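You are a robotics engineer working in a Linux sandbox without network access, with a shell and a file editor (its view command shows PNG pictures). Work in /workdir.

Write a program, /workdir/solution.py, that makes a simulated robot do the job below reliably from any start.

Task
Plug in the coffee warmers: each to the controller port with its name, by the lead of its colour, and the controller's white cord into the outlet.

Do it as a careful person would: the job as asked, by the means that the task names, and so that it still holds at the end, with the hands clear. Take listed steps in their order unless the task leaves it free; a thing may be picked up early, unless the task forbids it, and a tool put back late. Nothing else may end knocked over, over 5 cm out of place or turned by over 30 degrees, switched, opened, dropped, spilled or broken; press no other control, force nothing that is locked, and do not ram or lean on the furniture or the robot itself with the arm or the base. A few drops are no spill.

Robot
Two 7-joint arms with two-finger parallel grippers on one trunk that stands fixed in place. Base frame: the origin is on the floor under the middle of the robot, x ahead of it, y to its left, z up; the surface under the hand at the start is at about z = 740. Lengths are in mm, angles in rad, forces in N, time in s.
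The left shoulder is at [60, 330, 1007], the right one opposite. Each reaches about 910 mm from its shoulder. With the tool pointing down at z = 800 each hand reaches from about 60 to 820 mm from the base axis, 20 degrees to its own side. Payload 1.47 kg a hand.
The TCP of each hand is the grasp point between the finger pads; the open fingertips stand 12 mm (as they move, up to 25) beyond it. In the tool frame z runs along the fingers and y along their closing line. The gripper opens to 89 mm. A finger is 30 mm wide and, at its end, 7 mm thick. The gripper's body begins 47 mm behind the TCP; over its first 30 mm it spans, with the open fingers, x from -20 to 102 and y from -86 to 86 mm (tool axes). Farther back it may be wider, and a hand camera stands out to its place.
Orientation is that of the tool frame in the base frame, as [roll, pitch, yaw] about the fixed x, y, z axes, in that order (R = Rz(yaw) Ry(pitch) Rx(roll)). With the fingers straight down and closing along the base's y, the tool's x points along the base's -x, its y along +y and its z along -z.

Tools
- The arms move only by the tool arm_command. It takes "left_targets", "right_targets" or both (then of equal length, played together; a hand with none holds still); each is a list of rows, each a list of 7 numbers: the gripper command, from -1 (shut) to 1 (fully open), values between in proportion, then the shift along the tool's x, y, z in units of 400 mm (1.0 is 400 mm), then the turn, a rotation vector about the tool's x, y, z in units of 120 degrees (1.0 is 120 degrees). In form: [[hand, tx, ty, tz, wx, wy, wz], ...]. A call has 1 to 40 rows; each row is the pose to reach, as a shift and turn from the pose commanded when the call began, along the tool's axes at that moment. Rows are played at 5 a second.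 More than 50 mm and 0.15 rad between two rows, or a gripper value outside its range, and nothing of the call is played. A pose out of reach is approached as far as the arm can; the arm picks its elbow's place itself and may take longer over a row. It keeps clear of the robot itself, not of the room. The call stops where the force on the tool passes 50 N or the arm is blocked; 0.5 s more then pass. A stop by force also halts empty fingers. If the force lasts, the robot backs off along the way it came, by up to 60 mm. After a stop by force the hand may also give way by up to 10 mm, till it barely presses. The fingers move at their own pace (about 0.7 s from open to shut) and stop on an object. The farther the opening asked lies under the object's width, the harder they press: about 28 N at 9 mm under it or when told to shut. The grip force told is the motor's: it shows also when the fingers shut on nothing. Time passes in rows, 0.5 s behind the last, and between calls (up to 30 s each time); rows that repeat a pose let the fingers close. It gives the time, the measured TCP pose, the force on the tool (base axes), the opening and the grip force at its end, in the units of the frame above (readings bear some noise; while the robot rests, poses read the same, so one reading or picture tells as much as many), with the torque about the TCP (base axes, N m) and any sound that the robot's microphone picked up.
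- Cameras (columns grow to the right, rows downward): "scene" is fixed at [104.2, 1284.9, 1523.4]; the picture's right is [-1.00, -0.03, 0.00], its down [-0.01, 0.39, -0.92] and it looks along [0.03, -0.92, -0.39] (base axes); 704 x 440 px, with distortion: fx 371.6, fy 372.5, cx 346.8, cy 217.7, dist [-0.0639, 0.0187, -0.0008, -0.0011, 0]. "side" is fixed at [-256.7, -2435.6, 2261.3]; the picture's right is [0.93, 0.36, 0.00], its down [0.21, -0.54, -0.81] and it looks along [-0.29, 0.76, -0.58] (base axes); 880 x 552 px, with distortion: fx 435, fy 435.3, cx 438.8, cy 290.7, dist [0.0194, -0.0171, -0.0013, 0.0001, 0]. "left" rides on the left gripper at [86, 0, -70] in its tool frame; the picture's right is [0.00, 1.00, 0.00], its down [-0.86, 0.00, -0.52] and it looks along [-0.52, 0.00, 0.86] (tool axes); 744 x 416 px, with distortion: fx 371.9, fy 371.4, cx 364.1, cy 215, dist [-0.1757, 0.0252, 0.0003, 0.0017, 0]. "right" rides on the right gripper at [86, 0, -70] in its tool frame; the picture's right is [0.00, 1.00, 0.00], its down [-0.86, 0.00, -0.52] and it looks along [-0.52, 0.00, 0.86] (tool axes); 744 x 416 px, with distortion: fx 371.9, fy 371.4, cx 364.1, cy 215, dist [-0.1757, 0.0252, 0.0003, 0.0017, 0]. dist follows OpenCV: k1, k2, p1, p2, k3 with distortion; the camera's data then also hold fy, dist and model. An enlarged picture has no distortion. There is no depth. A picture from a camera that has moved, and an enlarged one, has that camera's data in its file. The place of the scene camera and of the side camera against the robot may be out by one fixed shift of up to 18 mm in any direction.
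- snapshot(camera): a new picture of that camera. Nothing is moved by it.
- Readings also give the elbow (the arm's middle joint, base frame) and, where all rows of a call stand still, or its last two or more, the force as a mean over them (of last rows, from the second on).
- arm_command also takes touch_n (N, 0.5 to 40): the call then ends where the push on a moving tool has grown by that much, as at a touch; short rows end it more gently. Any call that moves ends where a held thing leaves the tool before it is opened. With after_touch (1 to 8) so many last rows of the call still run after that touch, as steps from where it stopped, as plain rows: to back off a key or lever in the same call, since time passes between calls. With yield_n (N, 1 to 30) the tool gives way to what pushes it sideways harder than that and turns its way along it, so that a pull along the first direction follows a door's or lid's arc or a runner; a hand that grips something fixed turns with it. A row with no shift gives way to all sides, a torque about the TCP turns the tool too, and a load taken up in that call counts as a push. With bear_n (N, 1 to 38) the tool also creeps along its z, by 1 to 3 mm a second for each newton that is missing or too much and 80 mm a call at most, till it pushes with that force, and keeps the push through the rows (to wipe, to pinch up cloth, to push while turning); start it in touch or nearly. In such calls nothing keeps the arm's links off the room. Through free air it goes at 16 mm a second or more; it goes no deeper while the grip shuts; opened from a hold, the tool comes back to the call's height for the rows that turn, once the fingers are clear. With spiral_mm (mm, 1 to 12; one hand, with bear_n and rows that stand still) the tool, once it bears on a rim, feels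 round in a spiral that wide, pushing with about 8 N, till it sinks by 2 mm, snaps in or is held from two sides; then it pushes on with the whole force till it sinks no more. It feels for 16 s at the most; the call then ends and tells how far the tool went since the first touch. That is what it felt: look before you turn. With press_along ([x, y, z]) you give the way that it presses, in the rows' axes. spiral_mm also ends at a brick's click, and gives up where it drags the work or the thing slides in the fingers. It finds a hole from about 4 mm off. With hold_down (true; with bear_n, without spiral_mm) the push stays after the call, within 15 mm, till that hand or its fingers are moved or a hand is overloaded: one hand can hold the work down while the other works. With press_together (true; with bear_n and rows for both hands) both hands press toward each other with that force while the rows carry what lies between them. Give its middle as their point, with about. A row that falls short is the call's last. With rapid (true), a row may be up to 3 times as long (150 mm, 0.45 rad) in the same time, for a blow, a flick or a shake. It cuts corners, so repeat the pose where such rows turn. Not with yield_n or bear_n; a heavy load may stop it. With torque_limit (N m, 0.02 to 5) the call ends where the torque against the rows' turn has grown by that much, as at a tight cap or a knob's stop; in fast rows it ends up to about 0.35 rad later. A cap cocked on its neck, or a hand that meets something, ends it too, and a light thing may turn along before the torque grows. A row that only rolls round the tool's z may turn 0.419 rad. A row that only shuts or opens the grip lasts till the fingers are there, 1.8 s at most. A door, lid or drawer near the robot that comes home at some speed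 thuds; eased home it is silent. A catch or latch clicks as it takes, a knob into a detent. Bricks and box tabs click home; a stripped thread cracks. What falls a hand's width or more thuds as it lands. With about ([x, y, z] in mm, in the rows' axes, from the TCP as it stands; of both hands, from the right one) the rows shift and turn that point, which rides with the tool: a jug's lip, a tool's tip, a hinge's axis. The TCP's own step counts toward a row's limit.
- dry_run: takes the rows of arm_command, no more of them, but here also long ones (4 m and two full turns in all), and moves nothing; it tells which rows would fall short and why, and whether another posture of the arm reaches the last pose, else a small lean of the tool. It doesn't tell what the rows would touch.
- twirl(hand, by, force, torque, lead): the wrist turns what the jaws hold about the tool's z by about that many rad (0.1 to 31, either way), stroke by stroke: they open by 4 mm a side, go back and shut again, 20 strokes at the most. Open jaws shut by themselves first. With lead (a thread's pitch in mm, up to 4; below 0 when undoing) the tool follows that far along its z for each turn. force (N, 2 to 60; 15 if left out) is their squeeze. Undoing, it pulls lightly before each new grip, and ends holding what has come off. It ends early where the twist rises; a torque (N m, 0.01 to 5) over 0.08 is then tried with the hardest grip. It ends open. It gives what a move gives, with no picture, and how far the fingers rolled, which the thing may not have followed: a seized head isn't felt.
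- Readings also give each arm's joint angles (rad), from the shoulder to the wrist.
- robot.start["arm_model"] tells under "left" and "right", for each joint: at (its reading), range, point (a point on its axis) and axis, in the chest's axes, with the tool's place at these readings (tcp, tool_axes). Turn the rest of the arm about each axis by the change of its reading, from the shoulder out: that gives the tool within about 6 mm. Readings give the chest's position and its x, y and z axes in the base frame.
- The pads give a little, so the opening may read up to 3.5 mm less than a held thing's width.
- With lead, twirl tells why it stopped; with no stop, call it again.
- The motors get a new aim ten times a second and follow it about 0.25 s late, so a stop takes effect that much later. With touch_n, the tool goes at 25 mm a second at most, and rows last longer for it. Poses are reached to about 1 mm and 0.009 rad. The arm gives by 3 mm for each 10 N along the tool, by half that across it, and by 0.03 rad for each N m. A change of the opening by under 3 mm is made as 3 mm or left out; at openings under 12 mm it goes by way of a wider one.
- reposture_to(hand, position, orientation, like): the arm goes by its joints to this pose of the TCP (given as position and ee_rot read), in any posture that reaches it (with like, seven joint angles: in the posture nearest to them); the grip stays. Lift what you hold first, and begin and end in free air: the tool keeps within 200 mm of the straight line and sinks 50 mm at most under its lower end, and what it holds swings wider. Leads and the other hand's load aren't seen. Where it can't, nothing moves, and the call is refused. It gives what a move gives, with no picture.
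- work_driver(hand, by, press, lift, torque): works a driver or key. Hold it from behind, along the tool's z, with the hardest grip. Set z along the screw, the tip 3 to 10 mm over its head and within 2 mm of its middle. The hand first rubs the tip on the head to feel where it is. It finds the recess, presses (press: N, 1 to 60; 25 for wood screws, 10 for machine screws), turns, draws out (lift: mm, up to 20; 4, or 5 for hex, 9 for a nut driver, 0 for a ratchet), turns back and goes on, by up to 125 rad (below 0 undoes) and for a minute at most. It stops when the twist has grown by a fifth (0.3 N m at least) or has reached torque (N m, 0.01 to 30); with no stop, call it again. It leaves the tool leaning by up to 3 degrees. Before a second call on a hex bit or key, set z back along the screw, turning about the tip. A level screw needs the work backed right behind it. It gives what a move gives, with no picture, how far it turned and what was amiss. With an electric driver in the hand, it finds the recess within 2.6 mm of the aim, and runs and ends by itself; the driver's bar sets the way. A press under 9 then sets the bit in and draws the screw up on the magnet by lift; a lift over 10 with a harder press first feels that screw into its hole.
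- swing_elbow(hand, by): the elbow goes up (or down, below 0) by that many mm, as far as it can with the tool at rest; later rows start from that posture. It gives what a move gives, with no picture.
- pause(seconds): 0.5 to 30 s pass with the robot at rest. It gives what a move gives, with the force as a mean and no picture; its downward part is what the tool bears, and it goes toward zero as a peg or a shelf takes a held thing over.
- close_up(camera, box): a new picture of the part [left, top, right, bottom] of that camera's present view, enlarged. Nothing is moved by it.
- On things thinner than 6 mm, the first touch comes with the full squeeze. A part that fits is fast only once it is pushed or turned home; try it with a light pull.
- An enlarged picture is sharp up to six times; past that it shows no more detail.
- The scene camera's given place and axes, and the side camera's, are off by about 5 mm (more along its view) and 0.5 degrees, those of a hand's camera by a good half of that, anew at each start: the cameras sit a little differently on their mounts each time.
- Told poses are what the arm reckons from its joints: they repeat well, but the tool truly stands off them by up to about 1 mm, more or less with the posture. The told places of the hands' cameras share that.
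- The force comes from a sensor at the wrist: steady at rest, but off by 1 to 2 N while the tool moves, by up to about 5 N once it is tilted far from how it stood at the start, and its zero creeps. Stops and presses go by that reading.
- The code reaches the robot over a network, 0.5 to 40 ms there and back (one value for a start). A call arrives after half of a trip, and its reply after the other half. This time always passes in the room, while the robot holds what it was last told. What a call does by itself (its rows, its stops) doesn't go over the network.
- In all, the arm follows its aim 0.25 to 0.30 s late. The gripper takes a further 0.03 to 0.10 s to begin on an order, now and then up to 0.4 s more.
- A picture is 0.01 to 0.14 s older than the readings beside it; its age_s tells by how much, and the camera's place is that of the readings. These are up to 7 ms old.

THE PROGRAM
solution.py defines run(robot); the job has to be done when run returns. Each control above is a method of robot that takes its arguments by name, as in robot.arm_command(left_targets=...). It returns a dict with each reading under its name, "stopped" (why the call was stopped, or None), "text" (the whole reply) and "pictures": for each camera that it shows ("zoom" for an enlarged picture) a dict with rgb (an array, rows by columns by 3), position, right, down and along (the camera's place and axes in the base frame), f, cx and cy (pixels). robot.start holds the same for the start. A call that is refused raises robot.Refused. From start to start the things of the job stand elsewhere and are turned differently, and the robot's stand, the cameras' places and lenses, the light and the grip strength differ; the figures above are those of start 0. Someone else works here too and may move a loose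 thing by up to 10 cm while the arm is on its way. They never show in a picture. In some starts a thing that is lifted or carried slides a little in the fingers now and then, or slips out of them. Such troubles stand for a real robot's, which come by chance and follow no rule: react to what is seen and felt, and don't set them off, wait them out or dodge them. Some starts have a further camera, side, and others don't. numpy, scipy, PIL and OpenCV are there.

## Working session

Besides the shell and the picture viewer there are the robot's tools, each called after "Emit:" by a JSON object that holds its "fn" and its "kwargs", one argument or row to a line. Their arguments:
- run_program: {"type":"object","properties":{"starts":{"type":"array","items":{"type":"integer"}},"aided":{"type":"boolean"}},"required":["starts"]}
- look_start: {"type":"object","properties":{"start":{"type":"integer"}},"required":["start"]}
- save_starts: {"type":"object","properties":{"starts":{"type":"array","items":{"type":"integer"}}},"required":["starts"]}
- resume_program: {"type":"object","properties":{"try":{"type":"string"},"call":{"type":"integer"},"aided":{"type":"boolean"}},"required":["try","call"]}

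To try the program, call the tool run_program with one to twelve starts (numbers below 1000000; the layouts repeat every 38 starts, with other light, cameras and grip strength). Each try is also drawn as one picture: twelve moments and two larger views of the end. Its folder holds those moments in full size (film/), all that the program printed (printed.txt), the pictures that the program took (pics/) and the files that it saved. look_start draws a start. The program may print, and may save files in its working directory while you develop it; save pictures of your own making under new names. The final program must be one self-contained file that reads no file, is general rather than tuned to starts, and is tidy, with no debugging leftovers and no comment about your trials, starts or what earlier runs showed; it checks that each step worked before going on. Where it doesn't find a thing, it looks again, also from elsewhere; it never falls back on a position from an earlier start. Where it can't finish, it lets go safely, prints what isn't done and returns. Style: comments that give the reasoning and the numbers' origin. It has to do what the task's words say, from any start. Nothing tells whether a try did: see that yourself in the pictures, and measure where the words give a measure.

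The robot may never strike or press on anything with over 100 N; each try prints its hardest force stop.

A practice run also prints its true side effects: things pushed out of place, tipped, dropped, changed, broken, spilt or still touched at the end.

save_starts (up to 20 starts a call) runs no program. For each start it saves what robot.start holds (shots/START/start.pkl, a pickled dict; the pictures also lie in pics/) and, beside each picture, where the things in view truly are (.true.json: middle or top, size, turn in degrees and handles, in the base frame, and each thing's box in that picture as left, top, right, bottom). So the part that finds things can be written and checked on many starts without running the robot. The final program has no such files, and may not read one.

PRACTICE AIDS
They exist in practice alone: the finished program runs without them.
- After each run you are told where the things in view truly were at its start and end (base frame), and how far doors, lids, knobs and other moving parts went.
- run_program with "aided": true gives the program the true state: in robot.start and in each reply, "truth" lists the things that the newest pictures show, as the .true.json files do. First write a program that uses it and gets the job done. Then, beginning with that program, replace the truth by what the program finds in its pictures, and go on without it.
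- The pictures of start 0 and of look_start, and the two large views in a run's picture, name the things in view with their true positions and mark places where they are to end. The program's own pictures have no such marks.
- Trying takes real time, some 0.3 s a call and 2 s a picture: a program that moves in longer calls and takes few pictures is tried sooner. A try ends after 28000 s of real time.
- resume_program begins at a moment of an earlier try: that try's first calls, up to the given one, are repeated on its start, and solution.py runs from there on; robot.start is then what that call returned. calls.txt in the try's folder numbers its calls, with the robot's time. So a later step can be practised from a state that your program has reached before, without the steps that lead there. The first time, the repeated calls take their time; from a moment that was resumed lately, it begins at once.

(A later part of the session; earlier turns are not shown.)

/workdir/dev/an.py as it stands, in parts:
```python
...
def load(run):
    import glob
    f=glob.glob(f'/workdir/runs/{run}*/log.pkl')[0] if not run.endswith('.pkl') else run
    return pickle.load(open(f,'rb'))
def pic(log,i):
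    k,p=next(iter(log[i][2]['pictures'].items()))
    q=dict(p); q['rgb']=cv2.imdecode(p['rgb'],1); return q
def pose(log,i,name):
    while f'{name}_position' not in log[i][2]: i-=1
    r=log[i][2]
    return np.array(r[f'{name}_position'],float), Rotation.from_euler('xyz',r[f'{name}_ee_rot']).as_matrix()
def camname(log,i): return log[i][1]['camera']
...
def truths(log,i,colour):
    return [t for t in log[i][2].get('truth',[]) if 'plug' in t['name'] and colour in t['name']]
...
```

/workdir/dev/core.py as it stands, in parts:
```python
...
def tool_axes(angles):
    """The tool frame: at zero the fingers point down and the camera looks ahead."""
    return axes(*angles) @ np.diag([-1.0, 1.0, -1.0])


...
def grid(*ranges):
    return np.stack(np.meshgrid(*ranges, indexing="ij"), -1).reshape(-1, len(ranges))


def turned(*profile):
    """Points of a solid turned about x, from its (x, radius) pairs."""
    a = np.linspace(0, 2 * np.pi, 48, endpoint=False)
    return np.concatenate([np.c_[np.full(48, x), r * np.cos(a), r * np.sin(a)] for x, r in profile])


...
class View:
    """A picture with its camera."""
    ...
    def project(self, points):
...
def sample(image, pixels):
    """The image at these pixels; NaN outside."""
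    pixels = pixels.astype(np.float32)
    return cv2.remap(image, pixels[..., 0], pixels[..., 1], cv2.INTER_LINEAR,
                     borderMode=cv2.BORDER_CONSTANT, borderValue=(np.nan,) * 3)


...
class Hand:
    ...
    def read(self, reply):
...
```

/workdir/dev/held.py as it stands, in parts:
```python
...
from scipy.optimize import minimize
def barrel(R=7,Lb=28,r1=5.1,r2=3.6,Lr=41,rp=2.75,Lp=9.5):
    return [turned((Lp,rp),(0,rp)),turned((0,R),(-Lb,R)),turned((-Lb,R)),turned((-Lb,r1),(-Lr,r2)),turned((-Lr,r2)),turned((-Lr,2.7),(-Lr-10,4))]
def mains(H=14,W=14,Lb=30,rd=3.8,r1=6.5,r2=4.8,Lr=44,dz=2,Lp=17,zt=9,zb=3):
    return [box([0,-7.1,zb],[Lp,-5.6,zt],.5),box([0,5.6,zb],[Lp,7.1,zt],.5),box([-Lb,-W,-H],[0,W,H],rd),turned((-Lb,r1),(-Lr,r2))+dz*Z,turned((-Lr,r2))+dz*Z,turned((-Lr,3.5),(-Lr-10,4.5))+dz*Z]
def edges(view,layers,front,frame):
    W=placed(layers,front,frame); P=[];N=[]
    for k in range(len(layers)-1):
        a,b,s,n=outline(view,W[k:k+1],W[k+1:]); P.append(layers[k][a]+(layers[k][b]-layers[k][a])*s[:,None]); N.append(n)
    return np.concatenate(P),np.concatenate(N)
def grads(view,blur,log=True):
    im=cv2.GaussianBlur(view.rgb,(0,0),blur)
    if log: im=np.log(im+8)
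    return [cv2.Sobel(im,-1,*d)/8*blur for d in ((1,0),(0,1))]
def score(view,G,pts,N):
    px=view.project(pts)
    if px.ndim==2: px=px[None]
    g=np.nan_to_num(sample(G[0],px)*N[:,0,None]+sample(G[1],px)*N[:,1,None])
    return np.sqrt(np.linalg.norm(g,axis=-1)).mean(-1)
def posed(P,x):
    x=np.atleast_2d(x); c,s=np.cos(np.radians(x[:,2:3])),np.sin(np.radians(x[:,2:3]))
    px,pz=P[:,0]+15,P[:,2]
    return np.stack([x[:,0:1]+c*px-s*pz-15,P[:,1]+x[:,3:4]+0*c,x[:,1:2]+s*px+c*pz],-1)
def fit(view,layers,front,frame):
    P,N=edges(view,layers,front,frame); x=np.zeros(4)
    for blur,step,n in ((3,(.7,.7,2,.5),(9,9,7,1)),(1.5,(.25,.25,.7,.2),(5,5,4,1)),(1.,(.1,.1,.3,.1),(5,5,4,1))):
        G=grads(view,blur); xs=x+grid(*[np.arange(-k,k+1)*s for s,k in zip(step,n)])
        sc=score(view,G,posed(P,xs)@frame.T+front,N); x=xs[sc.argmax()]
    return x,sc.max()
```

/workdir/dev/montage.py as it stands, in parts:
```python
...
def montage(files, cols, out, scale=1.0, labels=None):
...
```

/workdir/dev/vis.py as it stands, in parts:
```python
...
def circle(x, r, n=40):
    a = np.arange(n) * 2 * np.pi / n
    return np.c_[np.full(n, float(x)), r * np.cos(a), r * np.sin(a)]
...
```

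View /workdir/view/a.png

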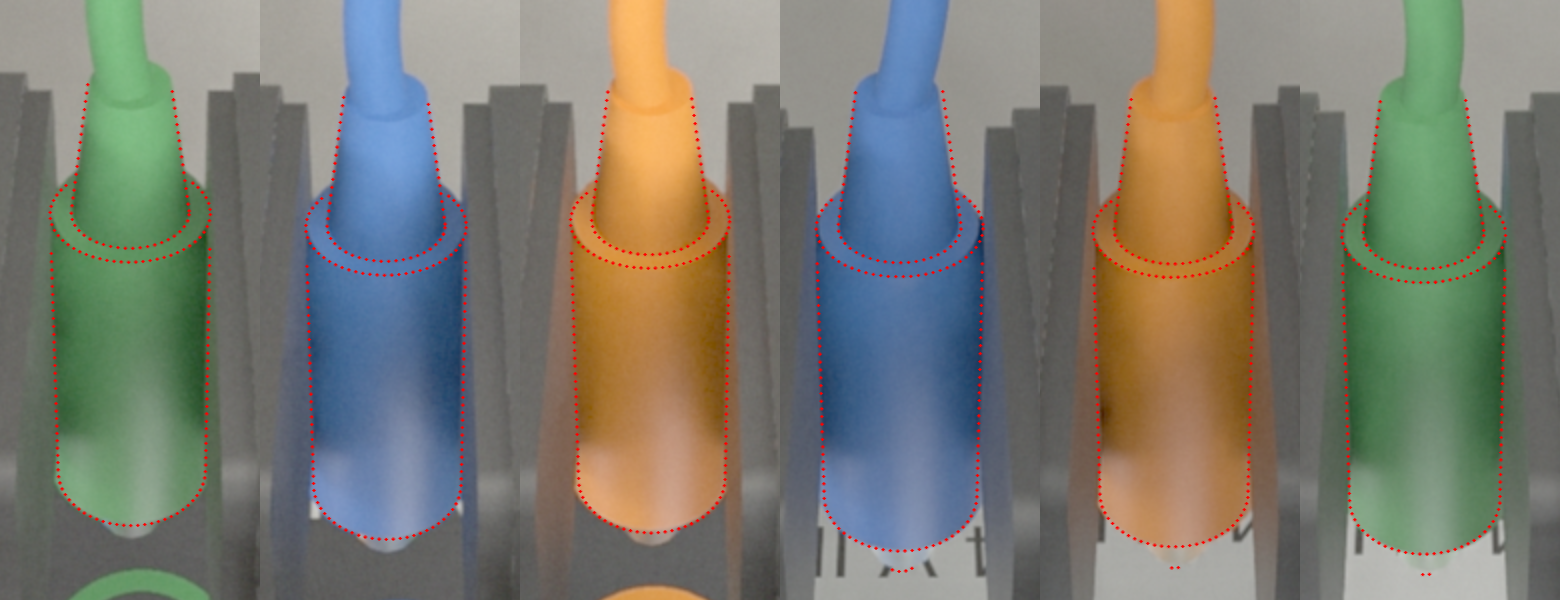

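```bash
cd /workdir && sed -i 's/turned((-Lr,r2)),turned((-Lr,2.7),(-Lr-10,4))\]/turned((-Lr,r2)),turned((-Lr,1.5),(-Lr-10,2.5))]/' dev/held.py && cat > /tmp/a.py <<'EOF'
from held import *
import time
L=load('007')
sh={'left':np.array([1.4,1,-2.6]),'right':np.array([3.8,1.9,-.3])}
D=[]
for i,c in [(51,'green'),(100,'blue'),(126,'orange'),(184,'orange'),(209,'green'),(227,'green'),(243,'green'),(259,'green'),(276,'green')]:
    n=camname(L,i); P,A=pose(L,i,n); v=View(pic(L,i),A@sh[n],np.ones(3)); F=A@tool_axes((0,0,0))
    D.append([v,P+F@[22,0,-19],F,np.zeros(4)])
d=np.array([6.5,27,4.8,3.2,40,2.75,9.5])
for it,blur in enumerate((2.5,2,1.5,1,1,1)):
    Gs=[grads(v,blur) for v,*_ in D]
    for e,G in zip(D,Gs):
        v,fr,F,x=e; P,N=edges(v,barrel(*d),fr+F@[x[0],x[3],0],F); xs=grid(np.arange(-3,3,.05),[0],[0],np.arange(-1,1,.05))
        e[3]=xs[score(v,G,posed(P,xs)@F.T+fr,N).argmax()]
    def cost(d):
        tot=0
        for (v,fr,F,x),G in zip(D,Gs):
            f2=fr+F@[x[0],x[3],x[1]]; P,N=edges(v,barrel(*d),f2,F); tot-=score(v,G,posed(P,x)@F.T+fr,N)[0]
        return tot/len(D)
    for k in range(5):
        c=[(cost(d+np.eye(7)[k]*e),e) for e in np.arange(-6,7)*(0.05 if d[k]<8 else 0.2)]; d[k]+=min(c)[1]
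    print(d,cost(d),np.array([x[0] for *_,x in D]))
print(np.array([fit(v,barrel(*d),fr,F)[0] for v,fr,F,x in D]).T)
ims=[]
for v,fr,F,x in D[:6]:
    im=cv2.cvtColor(np.uint8(255*(v.rgb/255)**.5),cv2.COLOR_RGB2BGR); im=cv2.resize(im,None,fx=2,fy=2)
    P,N=edges(v,barrel(*d),fr+F@[x[0],x[3],x[1]],F)
    for p in v.project(posed(P,x)[0]@F.T+fr): cv2.circle(im,tuple(np.int32((p*2+.5)*16)),16,(0,0,255),-1,cv2.LINE_AA,4)
    ims.append(im[80:680,620:880])
montage(ims,6,'/workdir/view/a.png')
EOF
dev/py /tmp/a.py
```

```text
[ 6.35 27.    4.6   3.   40.8   2.75  9.5 ] -0.4331092851886399 [ 0.9   0.55 -0.3  -0.5  -1.   -0.75  0.25 -0.2  -0.8 ]
[ 6.25 28.2   4.4   2.9  40.8   2.75  9.5 ] -0.42192909412111196 [ 0.3  -1.9  -0.35 -0.2  -0.8  -0.5   0.5   0.05 -0.65]
[ 6.2  28.6   4.5   2.9  40.8   2.75  9.5 ] -0.4152544617278796 [-0.15  0.1  -0.6  -0.2  -0.75 -0.7   0.5  -0.   -0.65]
[ 6.1  28.8   4.55  2.9  40.6   2.75  9.5 ] -0.37934242658617096 [-0.15  0.1  -0.85 -0.3  -0.75 -0.45  0.55  0.1  -0.5 ]
[ 6.1  28.8   4.55  2.95 40.8   2.75  9.5 ] -0.38349883857970046 [-0.1   0.15 -0.7  -0.2  -0.6  -0.3   0.7   0.25 -0.4 ]
[ 6.1  29.    4.55  2.9  40.8   2.75  9.5 ] -0.38480171438336064 [-0.05  0.2  -0.7  -0.1  -0.55 -0.25  0.75  0.3  -0.35]
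[[ 0.55  0.45  0.6   0.75 -1.05 -0.45  1.   -0.35 -1.05]
 [ 0.15  0.35 -0.55 -0.4   0.6   5.3  -0.05  0.8   0.8 ]
 [ 2.    1.6   2.1   1.4   0.1  18.    0.7   0.3  -0.  ]
 [-0.1   0.3  -0.2   0.1   0.3   0.4   0.4   0.4   0.4 ]]
```

View /workdir/view/a.png

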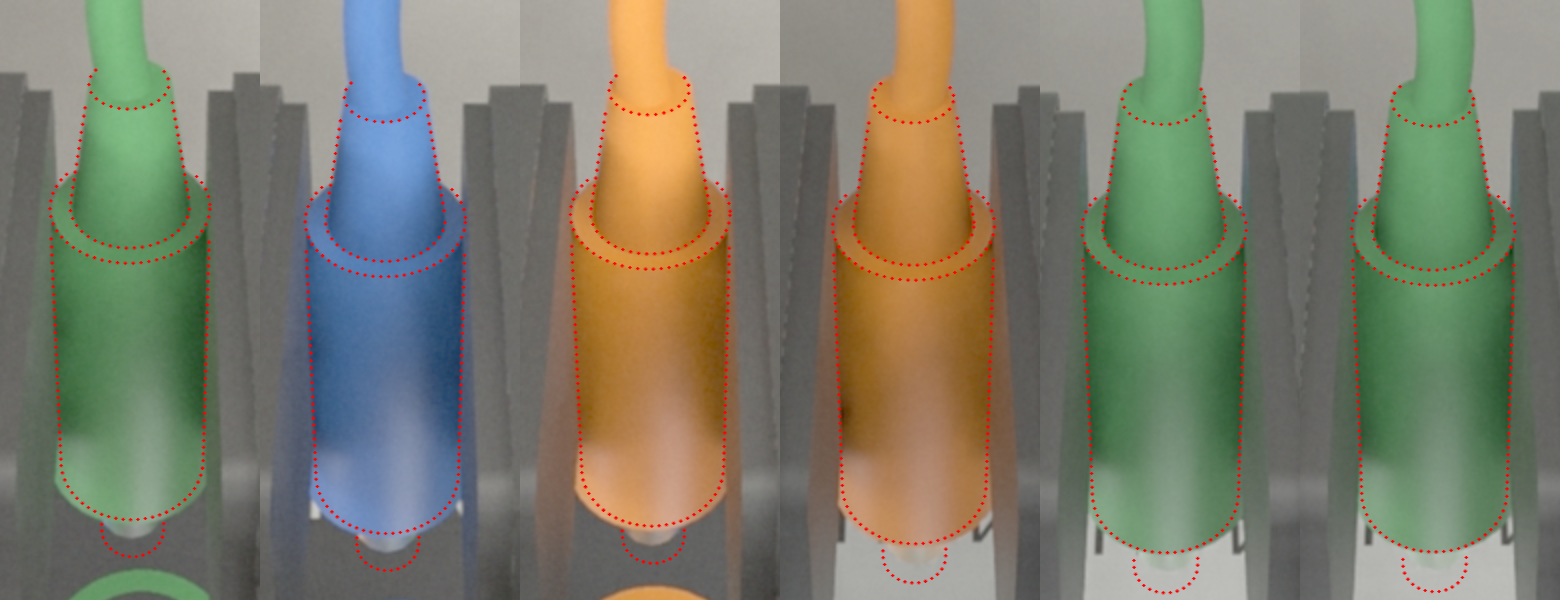

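```bash
cd /workdir && python3 - <<'EOF'
s=open('dev/held.py').read()
s=s.replace("rp=2.75,Lp=9.5):\n    return [turned((Lp,rp),(0,rp)),turned((0,R),(-Lb,R))","rp=2.75,Lp=9.5,Rf=6.5):\n    return [turned((Lp,rp),(0,rp)),turned((0,Rf),(-Lb,R))")
open('dev/held.py','w').write(s)
s=open('/tmp/a.py').read()
s=s.replace("d=np.array([6.5,27,4.8,3.2,40,2.75,9.5])","d=np.array([6.1,29,4.55,2.9,40.8,2.75,7.5,6.5])").replace("(2.5,2,1.5,1,1,1)","(1.5,1,1,1)").replace("range(5):","range(8):").replace("np.eye(7)","np.eye(8)").replace("(0.05 if d[k]<8 else 0.2)","(0.05 if d[k]<7 else 0.2)")
open('/tmp/a.py','w').write(s)
EOF
dev/py /tmp/a.py
cat > /tmp/b.py <<'EOF'
from held import *
sh={'left':np.array([1.4,1,-2.6]),'right':np.array([3.8,1.9,-.3])}
D=[]
for run,ids in (('007',[345,361,379,395,413]),('009',[12,16]),('010',[11,15])):
  L=load(run)
  for i in ids:
    n=camname(L,i); P,A=pose(L,i,n); v=View(pic(L,i),A@sh[n],np.ones(3)); F=A@tool_axes((0,0,0))
    D.append([v,P+F@[22,0,-11.4],F,np.zeros(4)])
ims=[]
for v,fr,F,x in D[3:9]:
    im=cv2.cvtColor(np.uint8(255*(v.rgb/255)**.7),cv2.COLOR_RGB2BGR); im=cv2.resize(im,None,fx=2,fy=2)
    P,N=edges(v,mains(),fr,F)
    for p in v.project(posed(P,x)[0]@F.T+fr): cv2.circle(im,tuple(np.int32((p*2+.5)*16)),16,(0,0,255),-1,cv2.LINE_AA,4)
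    ims.append(im[40:,490:1010])
montage(ims,3,'/workdir/view/b.png')
EOF
dev/py /tmp/b.py
```

```text
[ 5.95 28.8   4.5   2.9  41.    2.45  6.3   6.4 ] -0.4656364167368518 [ 0.1  0.3 -0.5 -0.1 -0.6 -0.3  0.7  0.2 -0.4]
[ 5.95 28.8   4.5   2.9  40.8   2.15  6.    6.35] -0.432516096156153 [ 0.15  0.35 -0.5  -0.05 -0.6  -0.3   0.7   0.2  -0.4 ]
[ 5.95 28.8   4.5   2.95 40.8   1.85  5.7   6.35] -0.4328791964852253 [ 0.1   0.3  -0.5  -0.1  -0.6  -0.3   0.7   0.25 -0.4 ]
[ 5.95 28.8   4.5   2.95 40.8   1.55  5.4   6.35] -0.4328791964852253 [ 0.1   0.3  -0.5  -0.1  -0.6  -0.3   0.7   0.25 -0.4 ]
[[ 0.    0.    0.1   0.25 -0.7  -0.35  0.6   0.15 -0.6 ]
 [ 0.25  0.45 -0.35 -0.15  0.1  -0.    0.1   0.1   0.15]
 [ 0.7   0.7   1.3   0.7  -0.1  -0.3   0.    0.1  -0.  ]
 [-0.1   0.3  -0.2   0.2   0.3   0.4   0.4   0.4   0.4 ]]
```

View /workdir/view/b.png

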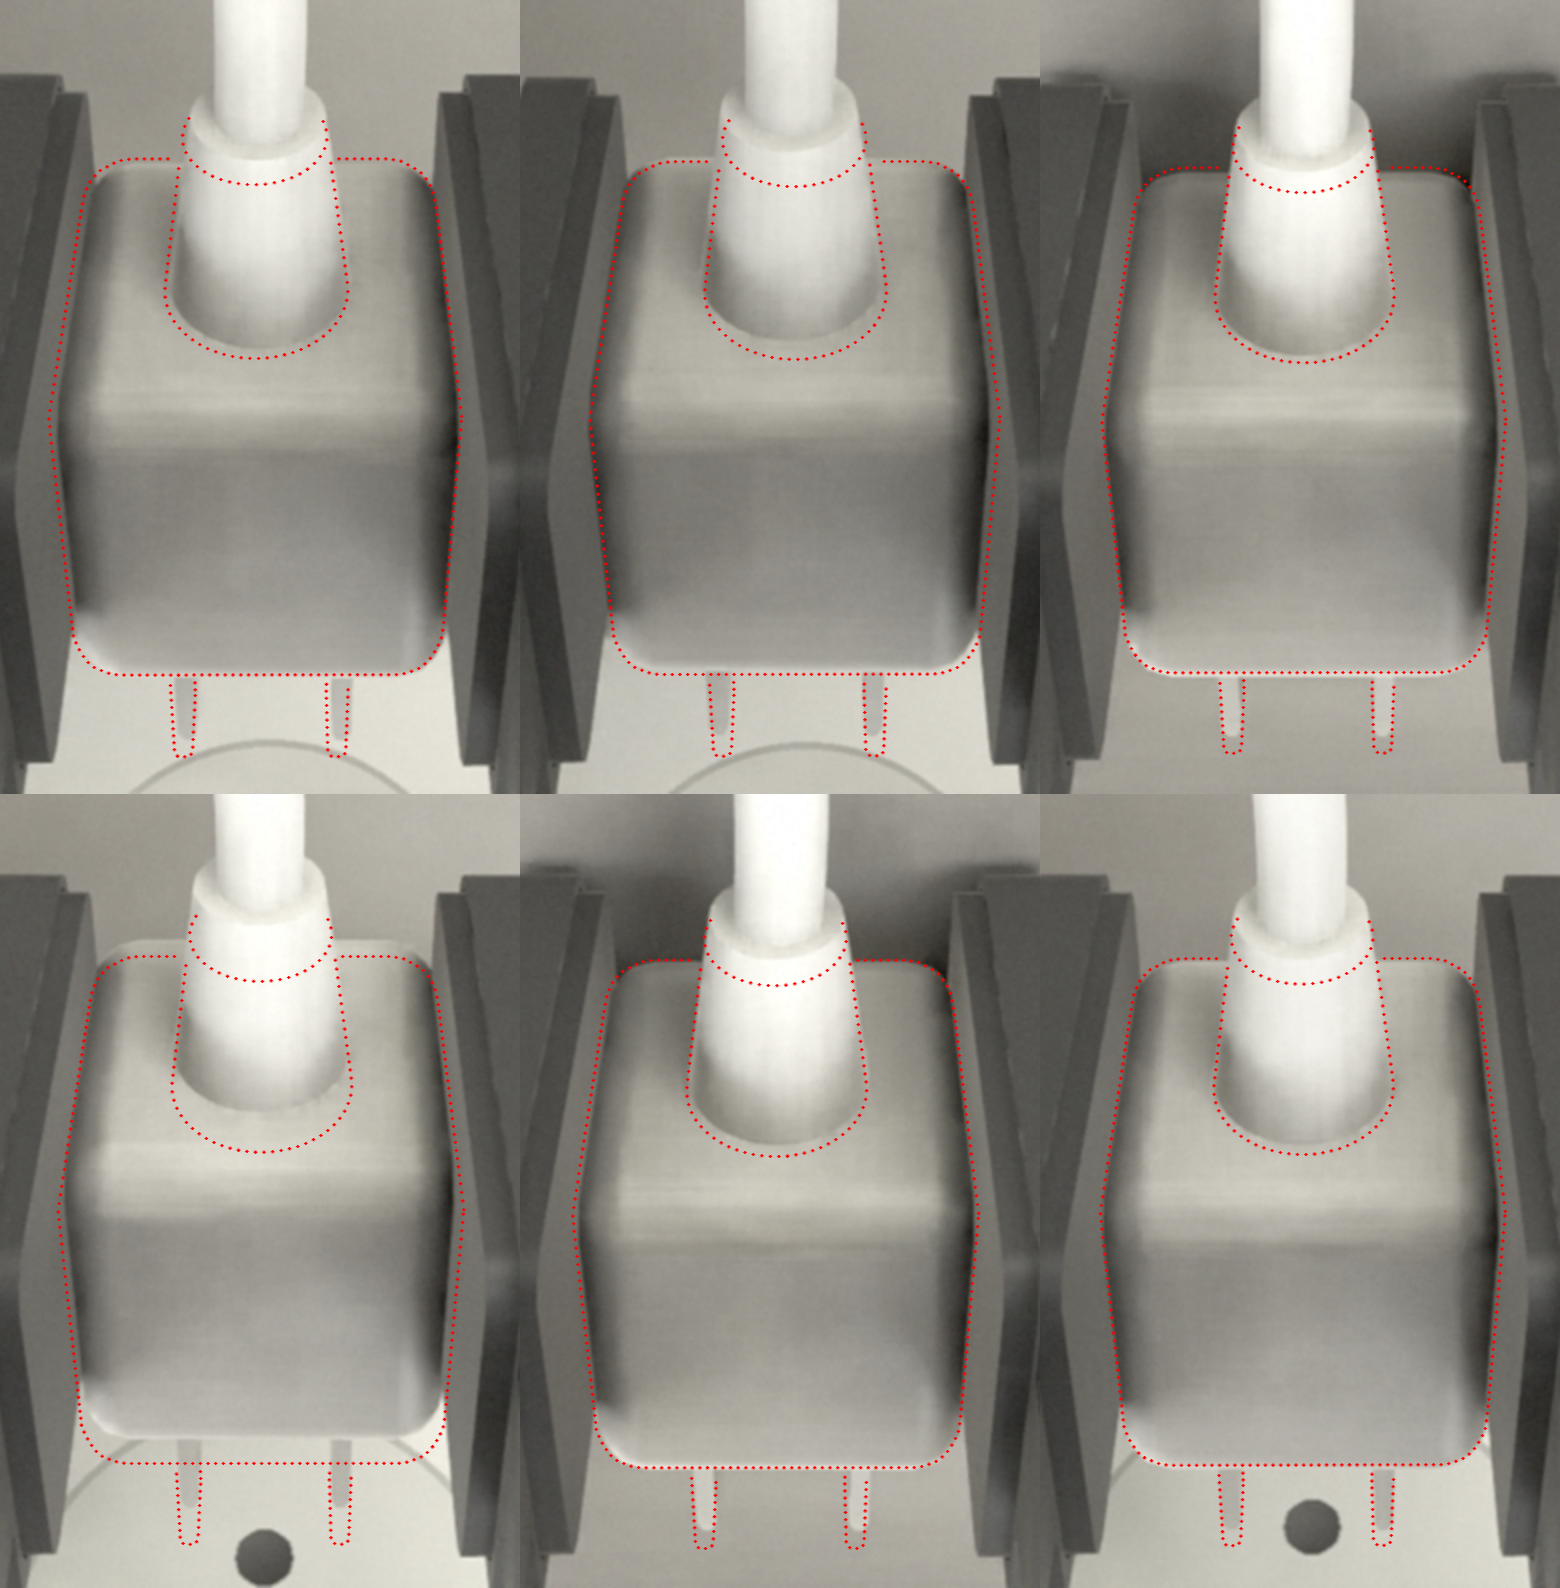

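```bash
cd /workdir && cat > /tmp/b.py <<'EOF'
from held import *
sh={'left':np.array([1.4,1,-2.6]),'right':np.array([3.8,1.9,-.3])}
D=[]
for run,ids in (('007',[345,361,379,395,413]),('009',[12,16]),('010',[11,15])):
  L=load(run)
  for i in ids:
    n=camname(L,i); P,A=pose(L,i,n); v=View(pic(L,i),A@sh[n],np.ones(3)); F=A@tool_axes((0,0,0))
    D.append([v,P+F@[22,0,-11.5],F,np.zeros(4)])
    t=truths(L,i,'white')[0]; print(run,i,(np.array(t['centre'])+[12.5,0,0]-D[-1][1])@F,t['tilt'])
allD=D; D=[D[k] for k in (0,1,2,3,5,7,8)]
# H,W,Lb,rd,r1,r2,Lr,dz,Lp,zt
d=np.array([14,14,30,3.8,6.3,4.7,46,1.5,17,8]); st=[0,.05,.1,.15,.07,.07,.15,.1,0,.1]
for it,blur in enumerate((1.5,1,1)):
    Gs=[grads(v,blur) for v,*_ in D]
    for e,G in zip(D,Gs):
        v,fr,F,x=e; P,N=edges(v,mains(*d),fr+F@[x[0],x[3],0],F); xs=grid(np.arange(-3,3,.05),[0],[0],np.arange(-1,1,.05))
        e[3]=xs[score(v,G,posed(P,xs)@F.T+fr,N).argmax()]
    def cost(d):
        tot=0
        for (v,fr,F,x),G in zip(D,Gs):
            f2=fr+F@[x[0],x[3],x[1]]; P,N=edges(v,mains(*d),f2,F); tot-=score(v,G,posed(P,x)@F.T+fr,N)[0]
        return tot/len(D)
    for k in range(10):
        if st[k]: c=[(cost(d+np.eye(10)[k]*e),e) for e in np.arange(-5,6)*st[k]]; d[k]+=min(c)[1]
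    print(d,cost(d),np.array([x[0] for *_,x in D]))
R=[fit(v,mains(*d),fr,F) for v,fr,F,x in allD]; print(np.array([r[0] for r in R]).T,[r[1] for r in R])
ims=[]
for (v,fr,F,_),(x,_) in list(zip(allD,R))[3:9]:
    im=cv2.cvtColor(np.uint8(255*(v.rgb/255)**.7),cv2.COLOR_RGB2BGR); im=cv2.resize(im,None,fx=2,fy=2)
    P,N=edges(v,mains(*d),fr,F)
    for p in v.project(posed(P,x)[0]@F.T+fr): cv2.circle(im,tuple(np.int32((p*2+.5)*16)),16,(0,0,255),-1,cv2.LINE_AA,4)
    ims.append(im[40:,490:1010])
montage(ims,3,'/workdir/view/b.png',.7)
EOF
dev/py /tmp/b.py
```

```text
007 345 [ 1.72 -1.09  0.15] 90
007 361 [ 1.24 -0.52  0.09] 90
007 379 [ 1.5  -0.38 -0.1 ] 90
007 395 [ 1.24 -0.21 -0.42] 90
007 413 [ 0.43 -0.84 -0.43] 91
009 12 [ 1.7  -1.65  0.01] 90
009 16 [ 0.8  -0.28 -2.  ] 91
010 11 [ 1.25 -2.19 -0.1 ] 90
010 15 [ 1.73 -0.9   0.57] 90
[14.   13.8  30.2   3.8   6.16  4.7  46.    1.5  17.    7.5 ] -0.41469027934578595 [0.8  0.2  0.25 0.45 0.7  0.3  0.3 ]
[14.   13.8  30.2   3.8   6.16  4.7  46.    1.5  17.    7.2 ] -0.38191024024612835 [0.85 0.25 0.35 0.5  0.7  0.35 0.4 ]
[14.   13.8  30.2   3.8   6.16  4.7  46.    1.5  17.    7.2 ] -0.381921279480277 [0.85 0.25 0.35 0.55 0.7  0.35 0.4 ]
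[[ 3.4   0.6   0.75  2.3  -0.1   0.65  2.6   0.25  0.3 ]
 [-1.65 -0.25 -0.4  -1.55 -0.25  0.05 -4.    0.15  0.2 ]
 [ 1.7   0.3   0.    0.7   0.3   0.    2.3   0.1   0.  ]
 [ 0.2  -0.1   0.2   0.4  -0.4  -0.1   0.2   0.1  -0.1 ]] [np.float64(0.31707576543046695), np.float64(0.3660700974335053), np.float64(0.3618090958800656), np.float64(0.32691681210517426), np.float64(0.36686792456217693), np.float64(0.43175259009282985), np.float64(0.31396617337773575), np.float64(0.4385601913713162), np.float64(0.36936450694517003)]
```

View /workdir/view/b.png

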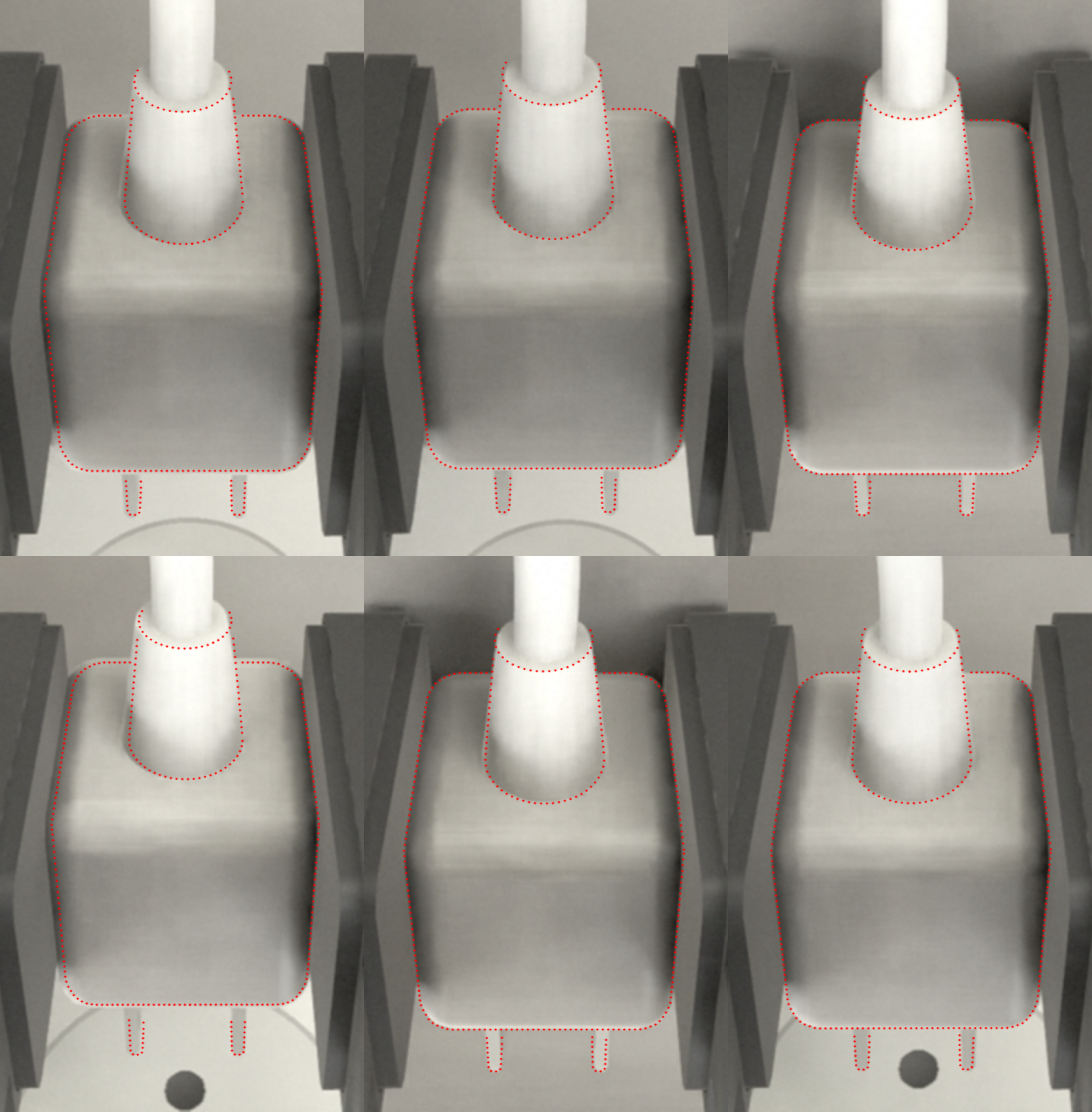

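```bash
cd /workdir && cat >> dev/held.py <<'EOF'
BL=barrel(5.95,28.8,4.5,2.95,40.8,2,9,6.35)[1:]
ML=mains(14,13.8,30.2,3.8,6.16,4.7,46,1.5,17,7.2)
def fit2(view,layers,front,frame,blur=1.2,N0=6000,N1=1500,IT=7,keep=60):
    P,N=edges(view,layers,front,frame)
    im=np.log(cv2.GaussianBlur(view.rgb,(0,0),blur)+8)
    gx,gy=(cv2.Sobel(im,-1,*d)/8*blur for d in ((1,0),(0,1)))
    ang=np.arange(8)*np.pi/8
    E=np.concatenate([np.sqrt(np.linalg.norm(gx*np.cos(a)+gy*np.sin(a),axis=2)) for a in ang]).astype(np.float32)
    k=np.rint(np.arctan2(N[:,1],N[:,0])/np.pi*8).astype(int)%8
    h=len(im)
    def sc(xs):
        px=view.project(posed(P,xs)@frame.T+front); px[...,1]=px[...,1].clip(0,h-1)+k*h
        return np.nan_to_num(sample(E,px)).mean(1)
    rng=np.random.default_rng(0); spread=np.array([3.5,3.5,7,.3])
    xs=np.r_[np.zeros((1,4)),rng.normal(size=(N0,4))*spread]
    for it in range(IT):
        s=sc(xs)-0.004*((xs/spread)**2).sum(1); best=xs[np.argsort(-s)[:keep]]
        a,b,c=best[rng.integers(keep,size=(3,N1))]
        xs=np.r_[best,a+0.5*(b-c)*rng.random((N1,1))+rng.normal(size=(N1,4))*np.array([.4,.4,1,.2])*0.7**it]
    return best[0],sc(best[:1])[0]
EOF
cat > /tmp/b.py <<'EOF'
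from held import *
import time
sh={'left':np.array([1.4,1,-2.6]),'right':np.array([3.8,1.9,-.3])}
rng=np.random.default_rng(1)
for run,ids,lay,z in (('007',[345,361,379,395,413],ML,11.5),('009',[12,16],ML,11.5),('010',[11,15],ML,11.5),('007',[51,100,126,154,184,209,227],BL,19)):
  L=load(run)
  for i in ids:
    n=camname(L,i); P,A=pose(L,i,n); v=View(pic(L,i),A@sh[n],np.ones(3)); F=A@tool_axes((0,0,0))
    t=time.time(); out=[]
    for off in (np.zeros(3),np.array([0,0,4.]),np.array([4.,0,2]),np.array([-3.,0,3])):
        x,s=fit2(v,lay,P+F@([22,0,-z]+off),F); x[:2]+=off[[0,2]]; out.append(f'{x[:3]} {s:.2f}')
    print(run,i,*out,round((time.time()-t)/4,2))
EOF
dev/py /tmp/b.py
```

```text
007 345 [0.47 0.46 0.2 ] 0.39 [0.49 0.45 0.23] 0.39 [0.54 0.43 0.27] 0.39 [0.47 0.47 0.29] 0.39 0.61
007 361 [ 0.55 -0.23  0.23] 0.38 [ 0.46 -0.15  0.22] 0.38 [ 0.57 -0.23  0.3 ] 0.38 [ 0.46 -0.18  0.2 ] 0.38 0.66
007 379 [ 0.78 -0.42  0.06] 0.38 [ 0.75 -0.38  0.09] 0.38 [ 0.77 -0.39  0.14] 0.38 [ 0.71 -0.39  0.06] 0.38 0.53
007 395 [ 0.84 -0.34  0.09] 0.38 [ 0.72 -0.24  0.02] 0.38 [ 0.8  -0.32  0.05] 0.38 [ 0.77 -0.29  0.09] 0.38 0.55
007 413 [-0.14 -0.22  0.11] 0.39 [-0.17 -0.2   0.12] 0.39 [-0.14 -0.22  0.12] 0.39 [-0.16 -0.22  0.06] 0.39 0.61
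009 12 [ 0.72 -0.    0.19] 0.45 [ 0.73 -0.01  0.05] 0.45 [ 0.84 -0.09  0.24] 0.45 [0.68 0.02 0.13] 0.45 0.53
009 16 [ 0.22 -2.1   1.1 ] 0.38 [ 0.16 -2.03  1.11] 0.38 [ 0.19 -2.05  1.05] 0.38 [ 0.2  -2.06  1.15] 0.38 0.56
010 11 [0.25 0.15 0.32] 0.46 [0.21 0.2  0.24] 0.46 [0.25 0.14 0.3 ] 0.46 [0.23 0.18 0.32] 0.46 0.55
010 15 [0.37 0.11 0.12] 0.38 [0.3  0.17 0.05] 0.38 [0.36 0.12 0.17] 0.38 [0.35 0.15 0.06] 0.38 0.57
007 51 [0.1  0.2  0.84] 0.44 [-0.09  0.36  0.74] 0.44 [0.13 0.18 0.92] 0.44 [-0.26  0.52  0.71] 0.44 0.32
007 100 [0.47 0.1  1.08] 0.45 [0.25 0.31 0.95] 0.45 [0.42 0.16 1.1 ] 0.45 [0.08 0.42 0.79] 0.45 0.29
007 126 [-0.07 -0.18  1.16] 0.49 [-0.2  -0.07  1.12] 0.49 [ 0.04 -0.26  1.25] 0.49 [-0.36  0.06  0.98] 0.49 0.28
007 154 [-0.75 -2.37 -0.24] 0.42 [-1.25 -1.92 -0.58] 0.42 [-0.51 -2.56 -0.06] 0.42 [-1.48 -1.71 -0.76] 0.42 0.28
007 184 [ 0.22 -0.15  0.64] 0.46 [ 0.11 -0.07  0.56] 0.46 [ 0.52 -0.44  0.76] 0.46 [-0.07  0.08  0.35] 0.46 0.27
007 209 [-0.51 -0.06 -0.08] 0.45 [-0.81  0.2  -0.27] 0.45 [-0.53 -0.08 -0.12] 0.44 [-0.73  0.14 -0.18] 0.45 0.27
007 227 [ 0.02 -0.32  0.01] 0.45 [-0.19 -0.12 -0.19] 0.45 [ 0.07 -0.35 -0.02] 0.45 [-0.3  -0.04 -0.25] 0.45 0.27
```

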